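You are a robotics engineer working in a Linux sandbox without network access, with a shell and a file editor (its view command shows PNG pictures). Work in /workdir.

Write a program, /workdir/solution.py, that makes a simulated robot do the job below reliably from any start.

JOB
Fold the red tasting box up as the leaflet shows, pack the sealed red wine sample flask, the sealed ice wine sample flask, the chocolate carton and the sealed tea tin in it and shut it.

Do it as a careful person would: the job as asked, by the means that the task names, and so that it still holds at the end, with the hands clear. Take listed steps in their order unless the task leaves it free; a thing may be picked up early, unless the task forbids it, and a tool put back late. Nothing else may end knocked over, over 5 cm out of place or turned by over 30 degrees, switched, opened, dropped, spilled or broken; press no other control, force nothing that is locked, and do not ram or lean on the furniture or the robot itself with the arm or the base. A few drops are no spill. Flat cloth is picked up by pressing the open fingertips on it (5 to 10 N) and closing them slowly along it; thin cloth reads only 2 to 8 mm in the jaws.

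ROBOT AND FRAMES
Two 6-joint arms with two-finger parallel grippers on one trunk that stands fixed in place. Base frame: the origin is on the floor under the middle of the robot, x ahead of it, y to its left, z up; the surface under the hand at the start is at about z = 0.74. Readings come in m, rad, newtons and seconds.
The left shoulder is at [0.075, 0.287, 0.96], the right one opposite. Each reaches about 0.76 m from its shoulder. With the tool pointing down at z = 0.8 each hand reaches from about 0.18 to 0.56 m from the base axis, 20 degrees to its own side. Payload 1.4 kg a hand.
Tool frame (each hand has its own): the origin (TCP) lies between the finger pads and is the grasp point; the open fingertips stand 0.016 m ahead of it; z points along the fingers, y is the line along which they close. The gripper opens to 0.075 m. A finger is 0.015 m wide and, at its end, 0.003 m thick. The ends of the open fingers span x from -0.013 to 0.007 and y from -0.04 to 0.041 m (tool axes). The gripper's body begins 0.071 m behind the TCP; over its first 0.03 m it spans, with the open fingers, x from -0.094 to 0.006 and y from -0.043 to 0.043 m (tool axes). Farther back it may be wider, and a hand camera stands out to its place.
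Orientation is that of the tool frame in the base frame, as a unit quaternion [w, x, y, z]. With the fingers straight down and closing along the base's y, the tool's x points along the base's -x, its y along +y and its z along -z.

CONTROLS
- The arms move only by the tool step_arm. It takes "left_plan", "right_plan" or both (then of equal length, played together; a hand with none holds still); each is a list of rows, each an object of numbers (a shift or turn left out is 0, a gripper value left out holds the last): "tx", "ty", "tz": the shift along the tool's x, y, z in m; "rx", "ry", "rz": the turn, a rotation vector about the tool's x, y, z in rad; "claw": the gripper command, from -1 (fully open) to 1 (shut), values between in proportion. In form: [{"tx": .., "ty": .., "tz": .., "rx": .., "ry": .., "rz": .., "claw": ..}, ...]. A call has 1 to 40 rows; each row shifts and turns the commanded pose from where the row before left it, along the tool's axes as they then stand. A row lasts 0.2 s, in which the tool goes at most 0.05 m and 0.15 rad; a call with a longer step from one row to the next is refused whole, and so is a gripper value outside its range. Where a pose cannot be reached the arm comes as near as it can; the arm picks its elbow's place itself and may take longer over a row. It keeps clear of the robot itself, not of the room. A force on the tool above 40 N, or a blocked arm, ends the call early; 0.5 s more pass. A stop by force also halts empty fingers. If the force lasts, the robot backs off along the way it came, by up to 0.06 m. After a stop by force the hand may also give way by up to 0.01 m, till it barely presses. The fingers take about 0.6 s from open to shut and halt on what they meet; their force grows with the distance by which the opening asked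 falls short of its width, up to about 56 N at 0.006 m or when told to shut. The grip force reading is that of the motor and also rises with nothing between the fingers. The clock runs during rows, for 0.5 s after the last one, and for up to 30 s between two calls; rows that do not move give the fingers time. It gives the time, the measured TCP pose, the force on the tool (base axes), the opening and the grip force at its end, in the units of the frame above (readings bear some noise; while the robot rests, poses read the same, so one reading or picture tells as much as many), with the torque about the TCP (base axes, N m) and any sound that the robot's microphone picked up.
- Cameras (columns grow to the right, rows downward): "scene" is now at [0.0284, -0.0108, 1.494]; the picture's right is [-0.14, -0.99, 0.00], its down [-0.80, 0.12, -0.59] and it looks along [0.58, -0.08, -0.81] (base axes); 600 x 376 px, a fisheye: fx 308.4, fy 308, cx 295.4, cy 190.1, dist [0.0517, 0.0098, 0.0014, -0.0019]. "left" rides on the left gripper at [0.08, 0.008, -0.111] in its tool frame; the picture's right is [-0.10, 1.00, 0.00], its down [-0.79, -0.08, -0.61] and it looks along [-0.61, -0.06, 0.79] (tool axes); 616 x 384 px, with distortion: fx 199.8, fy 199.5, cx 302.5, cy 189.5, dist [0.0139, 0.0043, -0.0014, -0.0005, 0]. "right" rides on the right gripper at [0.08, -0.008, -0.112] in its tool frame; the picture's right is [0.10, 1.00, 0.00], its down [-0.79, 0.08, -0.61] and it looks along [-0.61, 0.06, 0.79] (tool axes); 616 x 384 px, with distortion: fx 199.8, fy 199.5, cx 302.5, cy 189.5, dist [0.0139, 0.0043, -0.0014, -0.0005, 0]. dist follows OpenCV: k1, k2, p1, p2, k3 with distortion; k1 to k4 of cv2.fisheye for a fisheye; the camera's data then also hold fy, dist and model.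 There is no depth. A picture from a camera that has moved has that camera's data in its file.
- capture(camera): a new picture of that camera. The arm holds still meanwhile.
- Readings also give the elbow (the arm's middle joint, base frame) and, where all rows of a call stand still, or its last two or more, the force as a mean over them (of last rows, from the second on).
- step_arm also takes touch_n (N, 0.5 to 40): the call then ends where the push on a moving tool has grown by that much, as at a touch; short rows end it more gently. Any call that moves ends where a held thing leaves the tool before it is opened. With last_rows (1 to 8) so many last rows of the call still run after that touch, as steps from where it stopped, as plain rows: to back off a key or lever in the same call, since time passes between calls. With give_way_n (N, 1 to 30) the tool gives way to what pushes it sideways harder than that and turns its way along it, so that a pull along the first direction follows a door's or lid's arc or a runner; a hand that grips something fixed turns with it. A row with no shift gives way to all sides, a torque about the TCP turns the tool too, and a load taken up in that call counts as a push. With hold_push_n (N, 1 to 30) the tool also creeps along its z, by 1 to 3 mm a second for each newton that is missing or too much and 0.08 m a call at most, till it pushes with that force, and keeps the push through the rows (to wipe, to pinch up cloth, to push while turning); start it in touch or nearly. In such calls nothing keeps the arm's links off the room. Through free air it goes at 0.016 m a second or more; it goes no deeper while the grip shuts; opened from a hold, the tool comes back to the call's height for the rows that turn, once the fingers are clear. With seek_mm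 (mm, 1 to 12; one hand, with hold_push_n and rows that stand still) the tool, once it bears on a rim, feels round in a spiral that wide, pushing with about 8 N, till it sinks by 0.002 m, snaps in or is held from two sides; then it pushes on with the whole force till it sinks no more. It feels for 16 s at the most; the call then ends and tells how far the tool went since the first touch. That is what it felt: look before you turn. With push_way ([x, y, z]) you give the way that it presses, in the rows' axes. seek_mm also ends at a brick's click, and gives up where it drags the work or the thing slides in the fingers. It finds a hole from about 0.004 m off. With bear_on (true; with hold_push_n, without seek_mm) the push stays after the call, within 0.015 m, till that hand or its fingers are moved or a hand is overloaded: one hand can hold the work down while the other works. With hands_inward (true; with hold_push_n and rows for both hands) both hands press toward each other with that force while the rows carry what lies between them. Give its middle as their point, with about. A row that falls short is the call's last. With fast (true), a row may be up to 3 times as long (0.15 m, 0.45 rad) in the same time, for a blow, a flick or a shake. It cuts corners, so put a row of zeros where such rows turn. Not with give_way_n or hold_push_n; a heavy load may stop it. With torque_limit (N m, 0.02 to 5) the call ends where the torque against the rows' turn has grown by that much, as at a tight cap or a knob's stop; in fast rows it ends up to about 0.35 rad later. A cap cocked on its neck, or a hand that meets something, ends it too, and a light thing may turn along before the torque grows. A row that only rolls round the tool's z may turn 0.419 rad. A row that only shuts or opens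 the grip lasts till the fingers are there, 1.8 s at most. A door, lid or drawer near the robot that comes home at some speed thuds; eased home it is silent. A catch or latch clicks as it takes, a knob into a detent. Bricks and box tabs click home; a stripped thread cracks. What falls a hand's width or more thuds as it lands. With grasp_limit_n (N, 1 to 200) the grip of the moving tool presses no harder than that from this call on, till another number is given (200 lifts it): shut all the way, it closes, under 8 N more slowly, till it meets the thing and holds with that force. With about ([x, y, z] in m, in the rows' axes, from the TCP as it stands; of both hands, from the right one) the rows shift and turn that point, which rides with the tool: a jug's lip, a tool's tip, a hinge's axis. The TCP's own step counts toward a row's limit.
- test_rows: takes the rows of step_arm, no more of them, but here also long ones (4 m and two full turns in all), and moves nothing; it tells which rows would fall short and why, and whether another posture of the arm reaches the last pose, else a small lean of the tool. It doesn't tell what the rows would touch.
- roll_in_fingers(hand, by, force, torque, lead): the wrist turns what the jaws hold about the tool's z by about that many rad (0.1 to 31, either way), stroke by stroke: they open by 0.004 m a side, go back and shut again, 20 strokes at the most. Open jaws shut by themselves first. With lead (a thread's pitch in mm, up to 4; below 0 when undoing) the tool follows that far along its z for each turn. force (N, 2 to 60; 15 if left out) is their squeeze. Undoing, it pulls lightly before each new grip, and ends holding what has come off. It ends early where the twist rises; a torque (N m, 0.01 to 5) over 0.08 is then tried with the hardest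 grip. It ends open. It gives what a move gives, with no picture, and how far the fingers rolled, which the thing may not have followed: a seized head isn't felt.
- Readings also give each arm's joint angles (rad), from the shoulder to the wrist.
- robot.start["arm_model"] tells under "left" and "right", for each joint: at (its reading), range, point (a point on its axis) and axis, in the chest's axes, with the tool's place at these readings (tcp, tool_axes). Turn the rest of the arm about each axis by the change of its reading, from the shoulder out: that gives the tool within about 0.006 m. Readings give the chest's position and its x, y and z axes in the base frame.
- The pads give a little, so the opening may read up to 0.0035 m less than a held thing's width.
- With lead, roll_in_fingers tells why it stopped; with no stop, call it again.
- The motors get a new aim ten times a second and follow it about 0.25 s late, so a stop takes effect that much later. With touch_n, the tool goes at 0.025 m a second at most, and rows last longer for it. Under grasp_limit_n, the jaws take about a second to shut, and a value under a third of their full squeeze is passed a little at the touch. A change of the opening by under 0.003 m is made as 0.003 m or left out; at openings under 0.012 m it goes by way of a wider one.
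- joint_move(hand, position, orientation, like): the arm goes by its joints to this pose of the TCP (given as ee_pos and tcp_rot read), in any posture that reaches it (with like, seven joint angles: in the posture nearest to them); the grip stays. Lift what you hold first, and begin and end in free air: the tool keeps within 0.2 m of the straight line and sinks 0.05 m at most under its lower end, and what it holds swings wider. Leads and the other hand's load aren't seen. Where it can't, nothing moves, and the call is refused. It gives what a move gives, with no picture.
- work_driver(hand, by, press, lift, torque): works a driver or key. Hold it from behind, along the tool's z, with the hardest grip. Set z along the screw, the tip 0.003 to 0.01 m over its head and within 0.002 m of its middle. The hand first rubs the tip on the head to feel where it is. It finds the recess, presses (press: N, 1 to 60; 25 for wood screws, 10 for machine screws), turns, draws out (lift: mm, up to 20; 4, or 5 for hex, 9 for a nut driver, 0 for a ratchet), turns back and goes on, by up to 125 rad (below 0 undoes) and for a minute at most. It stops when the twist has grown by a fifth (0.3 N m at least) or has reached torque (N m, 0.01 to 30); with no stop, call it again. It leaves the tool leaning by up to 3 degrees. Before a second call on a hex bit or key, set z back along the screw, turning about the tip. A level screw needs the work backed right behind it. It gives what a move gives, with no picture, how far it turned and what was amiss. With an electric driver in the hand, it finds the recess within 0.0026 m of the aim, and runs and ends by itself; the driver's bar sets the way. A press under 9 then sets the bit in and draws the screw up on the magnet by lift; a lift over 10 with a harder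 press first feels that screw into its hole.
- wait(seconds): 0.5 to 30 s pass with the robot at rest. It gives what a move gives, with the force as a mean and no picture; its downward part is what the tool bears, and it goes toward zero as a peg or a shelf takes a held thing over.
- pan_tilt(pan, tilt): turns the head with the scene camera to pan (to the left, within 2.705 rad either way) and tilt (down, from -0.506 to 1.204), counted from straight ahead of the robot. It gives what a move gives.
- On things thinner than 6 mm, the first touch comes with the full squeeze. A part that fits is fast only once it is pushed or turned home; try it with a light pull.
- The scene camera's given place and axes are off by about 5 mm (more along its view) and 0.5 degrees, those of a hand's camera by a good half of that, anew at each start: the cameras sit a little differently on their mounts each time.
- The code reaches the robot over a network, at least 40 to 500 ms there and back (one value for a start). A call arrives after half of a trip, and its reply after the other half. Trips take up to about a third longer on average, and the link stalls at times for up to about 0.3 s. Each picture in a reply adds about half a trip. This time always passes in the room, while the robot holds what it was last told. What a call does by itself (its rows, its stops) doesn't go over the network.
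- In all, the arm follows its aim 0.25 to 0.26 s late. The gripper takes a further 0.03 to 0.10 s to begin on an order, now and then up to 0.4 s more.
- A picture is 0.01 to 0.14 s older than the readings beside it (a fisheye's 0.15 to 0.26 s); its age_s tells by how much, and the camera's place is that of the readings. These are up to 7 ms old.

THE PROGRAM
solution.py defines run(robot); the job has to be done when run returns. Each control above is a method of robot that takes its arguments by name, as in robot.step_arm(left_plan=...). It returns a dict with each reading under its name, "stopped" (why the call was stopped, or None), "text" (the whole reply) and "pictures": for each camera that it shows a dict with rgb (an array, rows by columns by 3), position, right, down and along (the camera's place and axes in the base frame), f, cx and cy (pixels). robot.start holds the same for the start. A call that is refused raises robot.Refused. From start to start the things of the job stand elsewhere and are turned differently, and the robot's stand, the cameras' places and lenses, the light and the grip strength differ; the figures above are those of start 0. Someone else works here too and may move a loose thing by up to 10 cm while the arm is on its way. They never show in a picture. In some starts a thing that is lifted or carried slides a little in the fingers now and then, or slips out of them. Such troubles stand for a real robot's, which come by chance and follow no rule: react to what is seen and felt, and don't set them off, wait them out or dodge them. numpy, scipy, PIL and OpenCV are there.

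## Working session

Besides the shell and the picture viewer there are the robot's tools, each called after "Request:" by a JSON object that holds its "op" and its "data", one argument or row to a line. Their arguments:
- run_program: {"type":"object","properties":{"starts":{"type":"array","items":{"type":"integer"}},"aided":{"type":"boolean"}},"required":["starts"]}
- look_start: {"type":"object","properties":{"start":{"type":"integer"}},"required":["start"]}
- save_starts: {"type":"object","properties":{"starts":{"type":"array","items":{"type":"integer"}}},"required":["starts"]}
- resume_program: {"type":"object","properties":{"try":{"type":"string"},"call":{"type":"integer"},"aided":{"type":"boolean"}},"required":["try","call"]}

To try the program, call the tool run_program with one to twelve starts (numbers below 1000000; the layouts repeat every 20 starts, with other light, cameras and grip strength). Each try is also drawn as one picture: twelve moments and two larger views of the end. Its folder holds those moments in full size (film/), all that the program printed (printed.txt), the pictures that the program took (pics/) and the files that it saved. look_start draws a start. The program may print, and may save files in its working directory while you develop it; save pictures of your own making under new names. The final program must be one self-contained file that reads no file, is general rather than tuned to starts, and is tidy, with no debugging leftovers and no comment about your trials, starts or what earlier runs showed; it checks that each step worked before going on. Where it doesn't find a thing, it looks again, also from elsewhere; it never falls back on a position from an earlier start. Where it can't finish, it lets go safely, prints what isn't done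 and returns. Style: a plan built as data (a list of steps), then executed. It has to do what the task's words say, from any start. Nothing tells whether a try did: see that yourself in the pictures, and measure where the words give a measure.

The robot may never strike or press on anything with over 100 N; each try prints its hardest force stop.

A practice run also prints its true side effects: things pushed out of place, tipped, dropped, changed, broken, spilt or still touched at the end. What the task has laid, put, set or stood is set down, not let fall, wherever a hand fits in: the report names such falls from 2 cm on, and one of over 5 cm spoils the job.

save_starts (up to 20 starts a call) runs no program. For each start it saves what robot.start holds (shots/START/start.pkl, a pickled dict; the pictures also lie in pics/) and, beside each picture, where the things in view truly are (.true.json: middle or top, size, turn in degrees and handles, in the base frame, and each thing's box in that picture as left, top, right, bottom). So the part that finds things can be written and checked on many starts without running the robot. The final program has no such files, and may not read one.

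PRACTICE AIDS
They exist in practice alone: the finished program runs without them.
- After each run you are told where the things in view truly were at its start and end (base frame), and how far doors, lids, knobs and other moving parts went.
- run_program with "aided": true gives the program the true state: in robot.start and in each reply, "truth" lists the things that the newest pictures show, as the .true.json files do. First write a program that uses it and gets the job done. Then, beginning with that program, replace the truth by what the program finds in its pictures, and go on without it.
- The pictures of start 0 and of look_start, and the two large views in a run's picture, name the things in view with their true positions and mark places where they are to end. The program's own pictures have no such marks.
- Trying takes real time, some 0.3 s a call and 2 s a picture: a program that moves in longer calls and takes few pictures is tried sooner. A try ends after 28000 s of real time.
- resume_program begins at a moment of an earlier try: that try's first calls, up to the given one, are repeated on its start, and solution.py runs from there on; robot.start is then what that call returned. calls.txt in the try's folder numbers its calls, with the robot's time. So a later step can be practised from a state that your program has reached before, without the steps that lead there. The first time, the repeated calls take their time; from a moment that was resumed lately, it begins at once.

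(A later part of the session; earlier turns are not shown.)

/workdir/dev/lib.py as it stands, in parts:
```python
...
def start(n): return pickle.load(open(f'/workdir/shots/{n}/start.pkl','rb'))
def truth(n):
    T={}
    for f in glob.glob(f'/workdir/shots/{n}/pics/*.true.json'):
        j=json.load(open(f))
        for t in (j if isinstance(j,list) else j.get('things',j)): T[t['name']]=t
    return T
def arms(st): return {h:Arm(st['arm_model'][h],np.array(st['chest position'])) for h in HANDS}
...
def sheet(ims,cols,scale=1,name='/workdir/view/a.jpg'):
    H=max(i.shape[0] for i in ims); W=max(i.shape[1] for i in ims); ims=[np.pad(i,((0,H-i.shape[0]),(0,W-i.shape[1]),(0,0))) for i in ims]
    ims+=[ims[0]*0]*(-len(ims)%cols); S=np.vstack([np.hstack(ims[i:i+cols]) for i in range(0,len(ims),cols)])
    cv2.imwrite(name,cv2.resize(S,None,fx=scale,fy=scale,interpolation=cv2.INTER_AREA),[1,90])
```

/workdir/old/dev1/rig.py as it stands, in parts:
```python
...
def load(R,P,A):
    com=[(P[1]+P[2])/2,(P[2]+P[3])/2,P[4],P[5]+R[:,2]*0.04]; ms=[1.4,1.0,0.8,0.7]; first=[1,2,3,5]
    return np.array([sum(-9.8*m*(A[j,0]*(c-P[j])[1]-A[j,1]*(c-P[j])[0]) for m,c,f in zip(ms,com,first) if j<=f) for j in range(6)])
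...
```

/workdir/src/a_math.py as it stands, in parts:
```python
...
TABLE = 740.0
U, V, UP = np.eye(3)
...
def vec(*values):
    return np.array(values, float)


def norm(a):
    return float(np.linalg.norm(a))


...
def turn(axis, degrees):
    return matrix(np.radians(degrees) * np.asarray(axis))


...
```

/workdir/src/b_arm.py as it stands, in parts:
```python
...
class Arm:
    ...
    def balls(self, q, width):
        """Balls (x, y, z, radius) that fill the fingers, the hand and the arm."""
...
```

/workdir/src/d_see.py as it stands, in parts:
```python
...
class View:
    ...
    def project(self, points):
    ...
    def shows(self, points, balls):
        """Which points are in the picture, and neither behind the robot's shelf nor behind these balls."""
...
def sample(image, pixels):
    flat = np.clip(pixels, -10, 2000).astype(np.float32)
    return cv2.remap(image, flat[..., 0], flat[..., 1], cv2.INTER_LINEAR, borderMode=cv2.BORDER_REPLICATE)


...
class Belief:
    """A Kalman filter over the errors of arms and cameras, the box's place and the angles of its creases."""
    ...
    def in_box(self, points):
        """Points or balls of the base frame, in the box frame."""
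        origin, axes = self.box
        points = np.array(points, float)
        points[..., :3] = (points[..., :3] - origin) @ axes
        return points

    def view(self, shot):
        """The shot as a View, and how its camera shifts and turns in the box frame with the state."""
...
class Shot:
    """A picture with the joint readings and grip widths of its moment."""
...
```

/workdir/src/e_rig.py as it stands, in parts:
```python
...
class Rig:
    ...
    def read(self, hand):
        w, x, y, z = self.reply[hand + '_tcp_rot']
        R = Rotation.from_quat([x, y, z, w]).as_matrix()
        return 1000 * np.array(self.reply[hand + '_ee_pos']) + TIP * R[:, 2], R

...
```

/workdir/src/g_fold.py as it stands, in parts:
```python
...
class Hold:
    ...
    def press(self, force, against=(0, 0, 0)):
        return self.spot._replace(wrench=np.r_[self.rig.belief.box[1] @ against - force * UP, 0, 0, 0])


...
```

```bash
cd /workdir
cat > dev/lay.py <<'EOF'
exec(open('/workdir/dev/lib.py').read())
for s in range(20):
    T=truth(s)
    print(s,' | '.join(f"{k} {round(T[n]['centre'][0]*1000)},{round(T[n]['centre'][1]*1000)},{(T[n]['yaw']+270)%360-180:.0f}" for n,k in [('red tasting box','B'),('sealed red wine sample flask','R'),('sealed ice wine sample flask','I'),('chocolate carton','C'),('sealed tea tin','T')] if n in T))
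EOF
python3 dev/lay.py; python3 - <<'EOF'
exec(open('/workdir/dev/lib.py').read())
sheet([start(n)['pictures']['scene']['rgb'][...,::-1] for n in range(20)],4,0.66)
EOF
```

```text
0 B 298,-33,14 | R 347,212,-2 | I 459,225,-86 | C 300,-279,-68 | T 535,-220,104
1 B 452,-95,-10 | R 329,117,-5 | I 548,110,-152 | C 534,-315,7 | T 347,-439,-31
2 B 442,-83,-11 | R 314,188,3 | I 504,173,-16 | C 282,-258,58 | T 434,-360,116
3 B 403,-71,0 | R 303,128,-3 | I 475,111,-2 | C 332,-296,10 | T 489,-336,-123
4 B 413,11,-36 | R 300,221,-13 | I 526,220,-170 | C 332,-235,-98 | T 466,-278,-137
5 B 437,126,7 | R 378,318,-1 | I 594,330,-33 | C 279,-176,-71 | T 574,-70,49
6 B 326,2,-29 | R 252,248,178 | I 465,203,-18 | C 349,-215,-164 | T 463,-286,113
7 B 406,21,-19 | R 313,277,-9 | I 493,282,-8 | C 307,-217,68 | T 498,-226,-146
8 B 406,12,-5 | R 348,291,1 | I 500,269,-9 | C 305,-200,-95 | T 508,-208,137
9 B 367,-14,-13 | R 255,173,-173 | I 482,157,3 | C 426,-290,78 | T 237,-344,-76
10 B 427,-125,21 | R 336,110,0 | I 533,137,173 | C 404,-379,80 | T 522,-326,-117
11 B 402,47,1 | R 308,283,5 | I 555,259,-11 | C 324,-217,133 | T 478,-190,-175
12 B 338,-12,8 | R 321,216,8 | I 493,220,12 | C 377,-298,-71 | T 555,-214,-123
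13 B 441,-67,33 | R 291,151,6 | I 463,182,-30 | C 388,-386,-53 | T 483,-329,153
14 B 430,129,-25 | R 359,327,-112 | I 491,336,0 | C 321,-166,147 | T 443,-150,-64
15 B 419,36,30 | R 332,222,-16 | I 575,229,146 | C 321,-226,16 | T 532,-276,-118
16 B 338,-15,-5 | R 312,226,-124 | I 506,222,-16 | C 280,-269,100 | T 490,-231,105
17 B 275,65,6 | R 259,289,-5 | I 458,313,33 | C 422,-259,-149 | T 232,-154,-68
18 B 376,-75,18 | R 321,165,-1 | I 578,168,-18 | C 421,-334,-24 | T 570,-267,25
19 B 449,-39,-26 | R 289,160,17 | I 484,166,-18 | C 383,-337,-94 | T 511,-335,146
```

View /workdir/view/a.jpg

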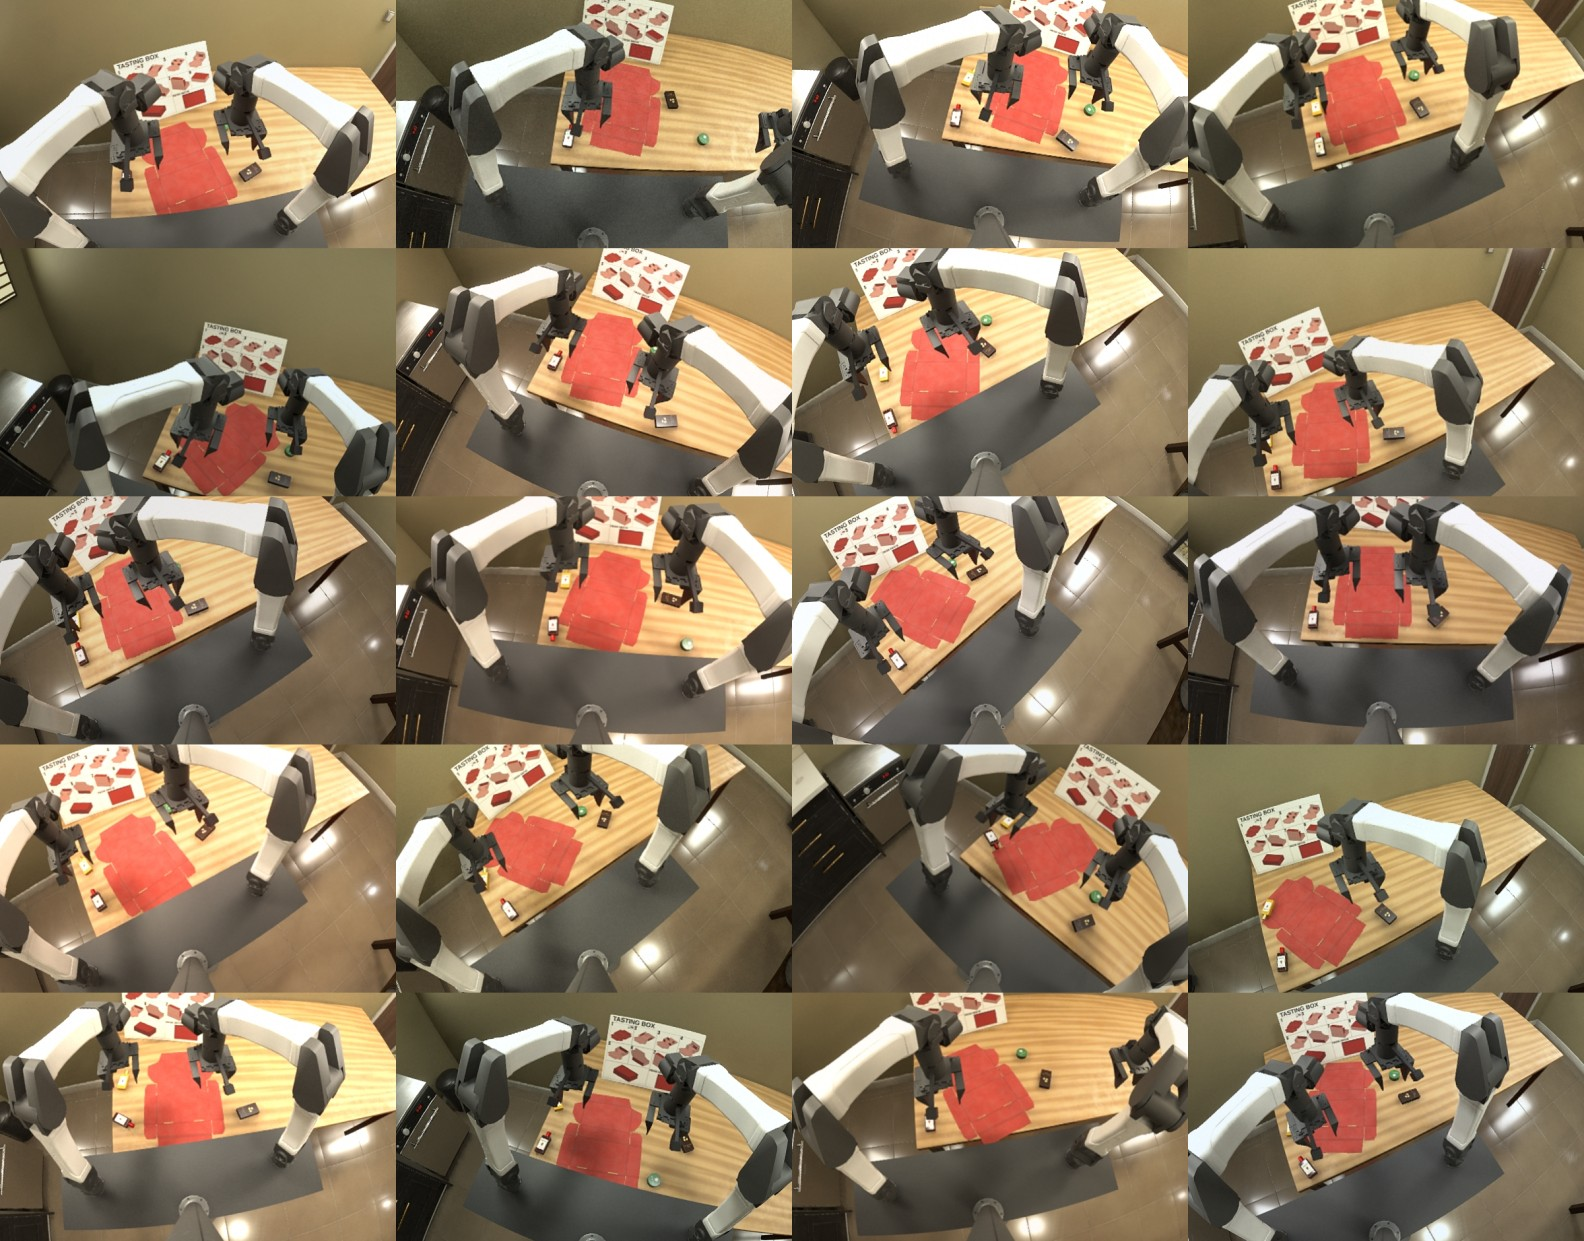

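```bash
cd /workdir; cat >> dev/lib.py <<'EOF'
NAMES={'red wine flask':'sealed red wine sample flask','ice wine flask':'sealed ice wine sample flask','chocolate carton':'chocolate carton','tea tin':'sealed tea tin'}
def ortho(b,sh,c,yaw,z,half=(70,45),res=0.5):
    v=b.view(sh)[0]; g=np.mgrid[half[0]:-half[0]:-res,half[1]:-half[1]:-res,0:1].transpose(1,2,3,0)[:,:,0]
    P=g@turn(UP,yaw).T+vec(c[0],c[1],TABLE+z); return np.ascontiguousarray(sample(sh.rgb,v.project(b.in_box(P)))[...,::-1].astype(np.uint8))
EOF
python3 - <<'EOF'
exec(open('/workdir/dev/lib.py').read())
ims=[]
for n in (7,12,16):
    L=pickle.load(open(f'runs/013_start{n}/log.pkl','rb')); b=Belief(arms(start(n))); T=truth(n)
    for name in NAMES.values():
        t=T[name]; c=np.array(t['centre'])*1000
        cand=[]
        for l in L[1:19]:
            b.x=l.get('x1',l['x']); sh=Shot(*l['shot']); v=b.view(sh)[0]; p=b.in_box(c[None]+np.array([[0,0,0],[40,0,0],[-40,0,0],[0,30,0],[0,-30,0]]))
            if v.shows(p,b.in_box(sh.balls(b))).all(): d=v.eye-p[0]; cand.append((norm(d)**2/d[2],l['call'],l))
        cand.sort(key=lambda a:a[:2])
        b.x=L[18]['x1']; ims.append(ortho(b,Shot(*L[0]['shot']),c,t['yaw']+90,20,res=0.7))
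        for k in (0,2):
            l=cand[min(k,len(cand)-1)][2]; b.x=l.get('x1',l['x']); ims.append(ortho(b,Shot(*l['shot']),c,t['yaw']+90,20,res=0.7))
sheet(ims,12)
EOF
```

```text
Traceback (most recent call last):
  File "<stdin>", line 12, in <module>
IndexError: list index out of range
```

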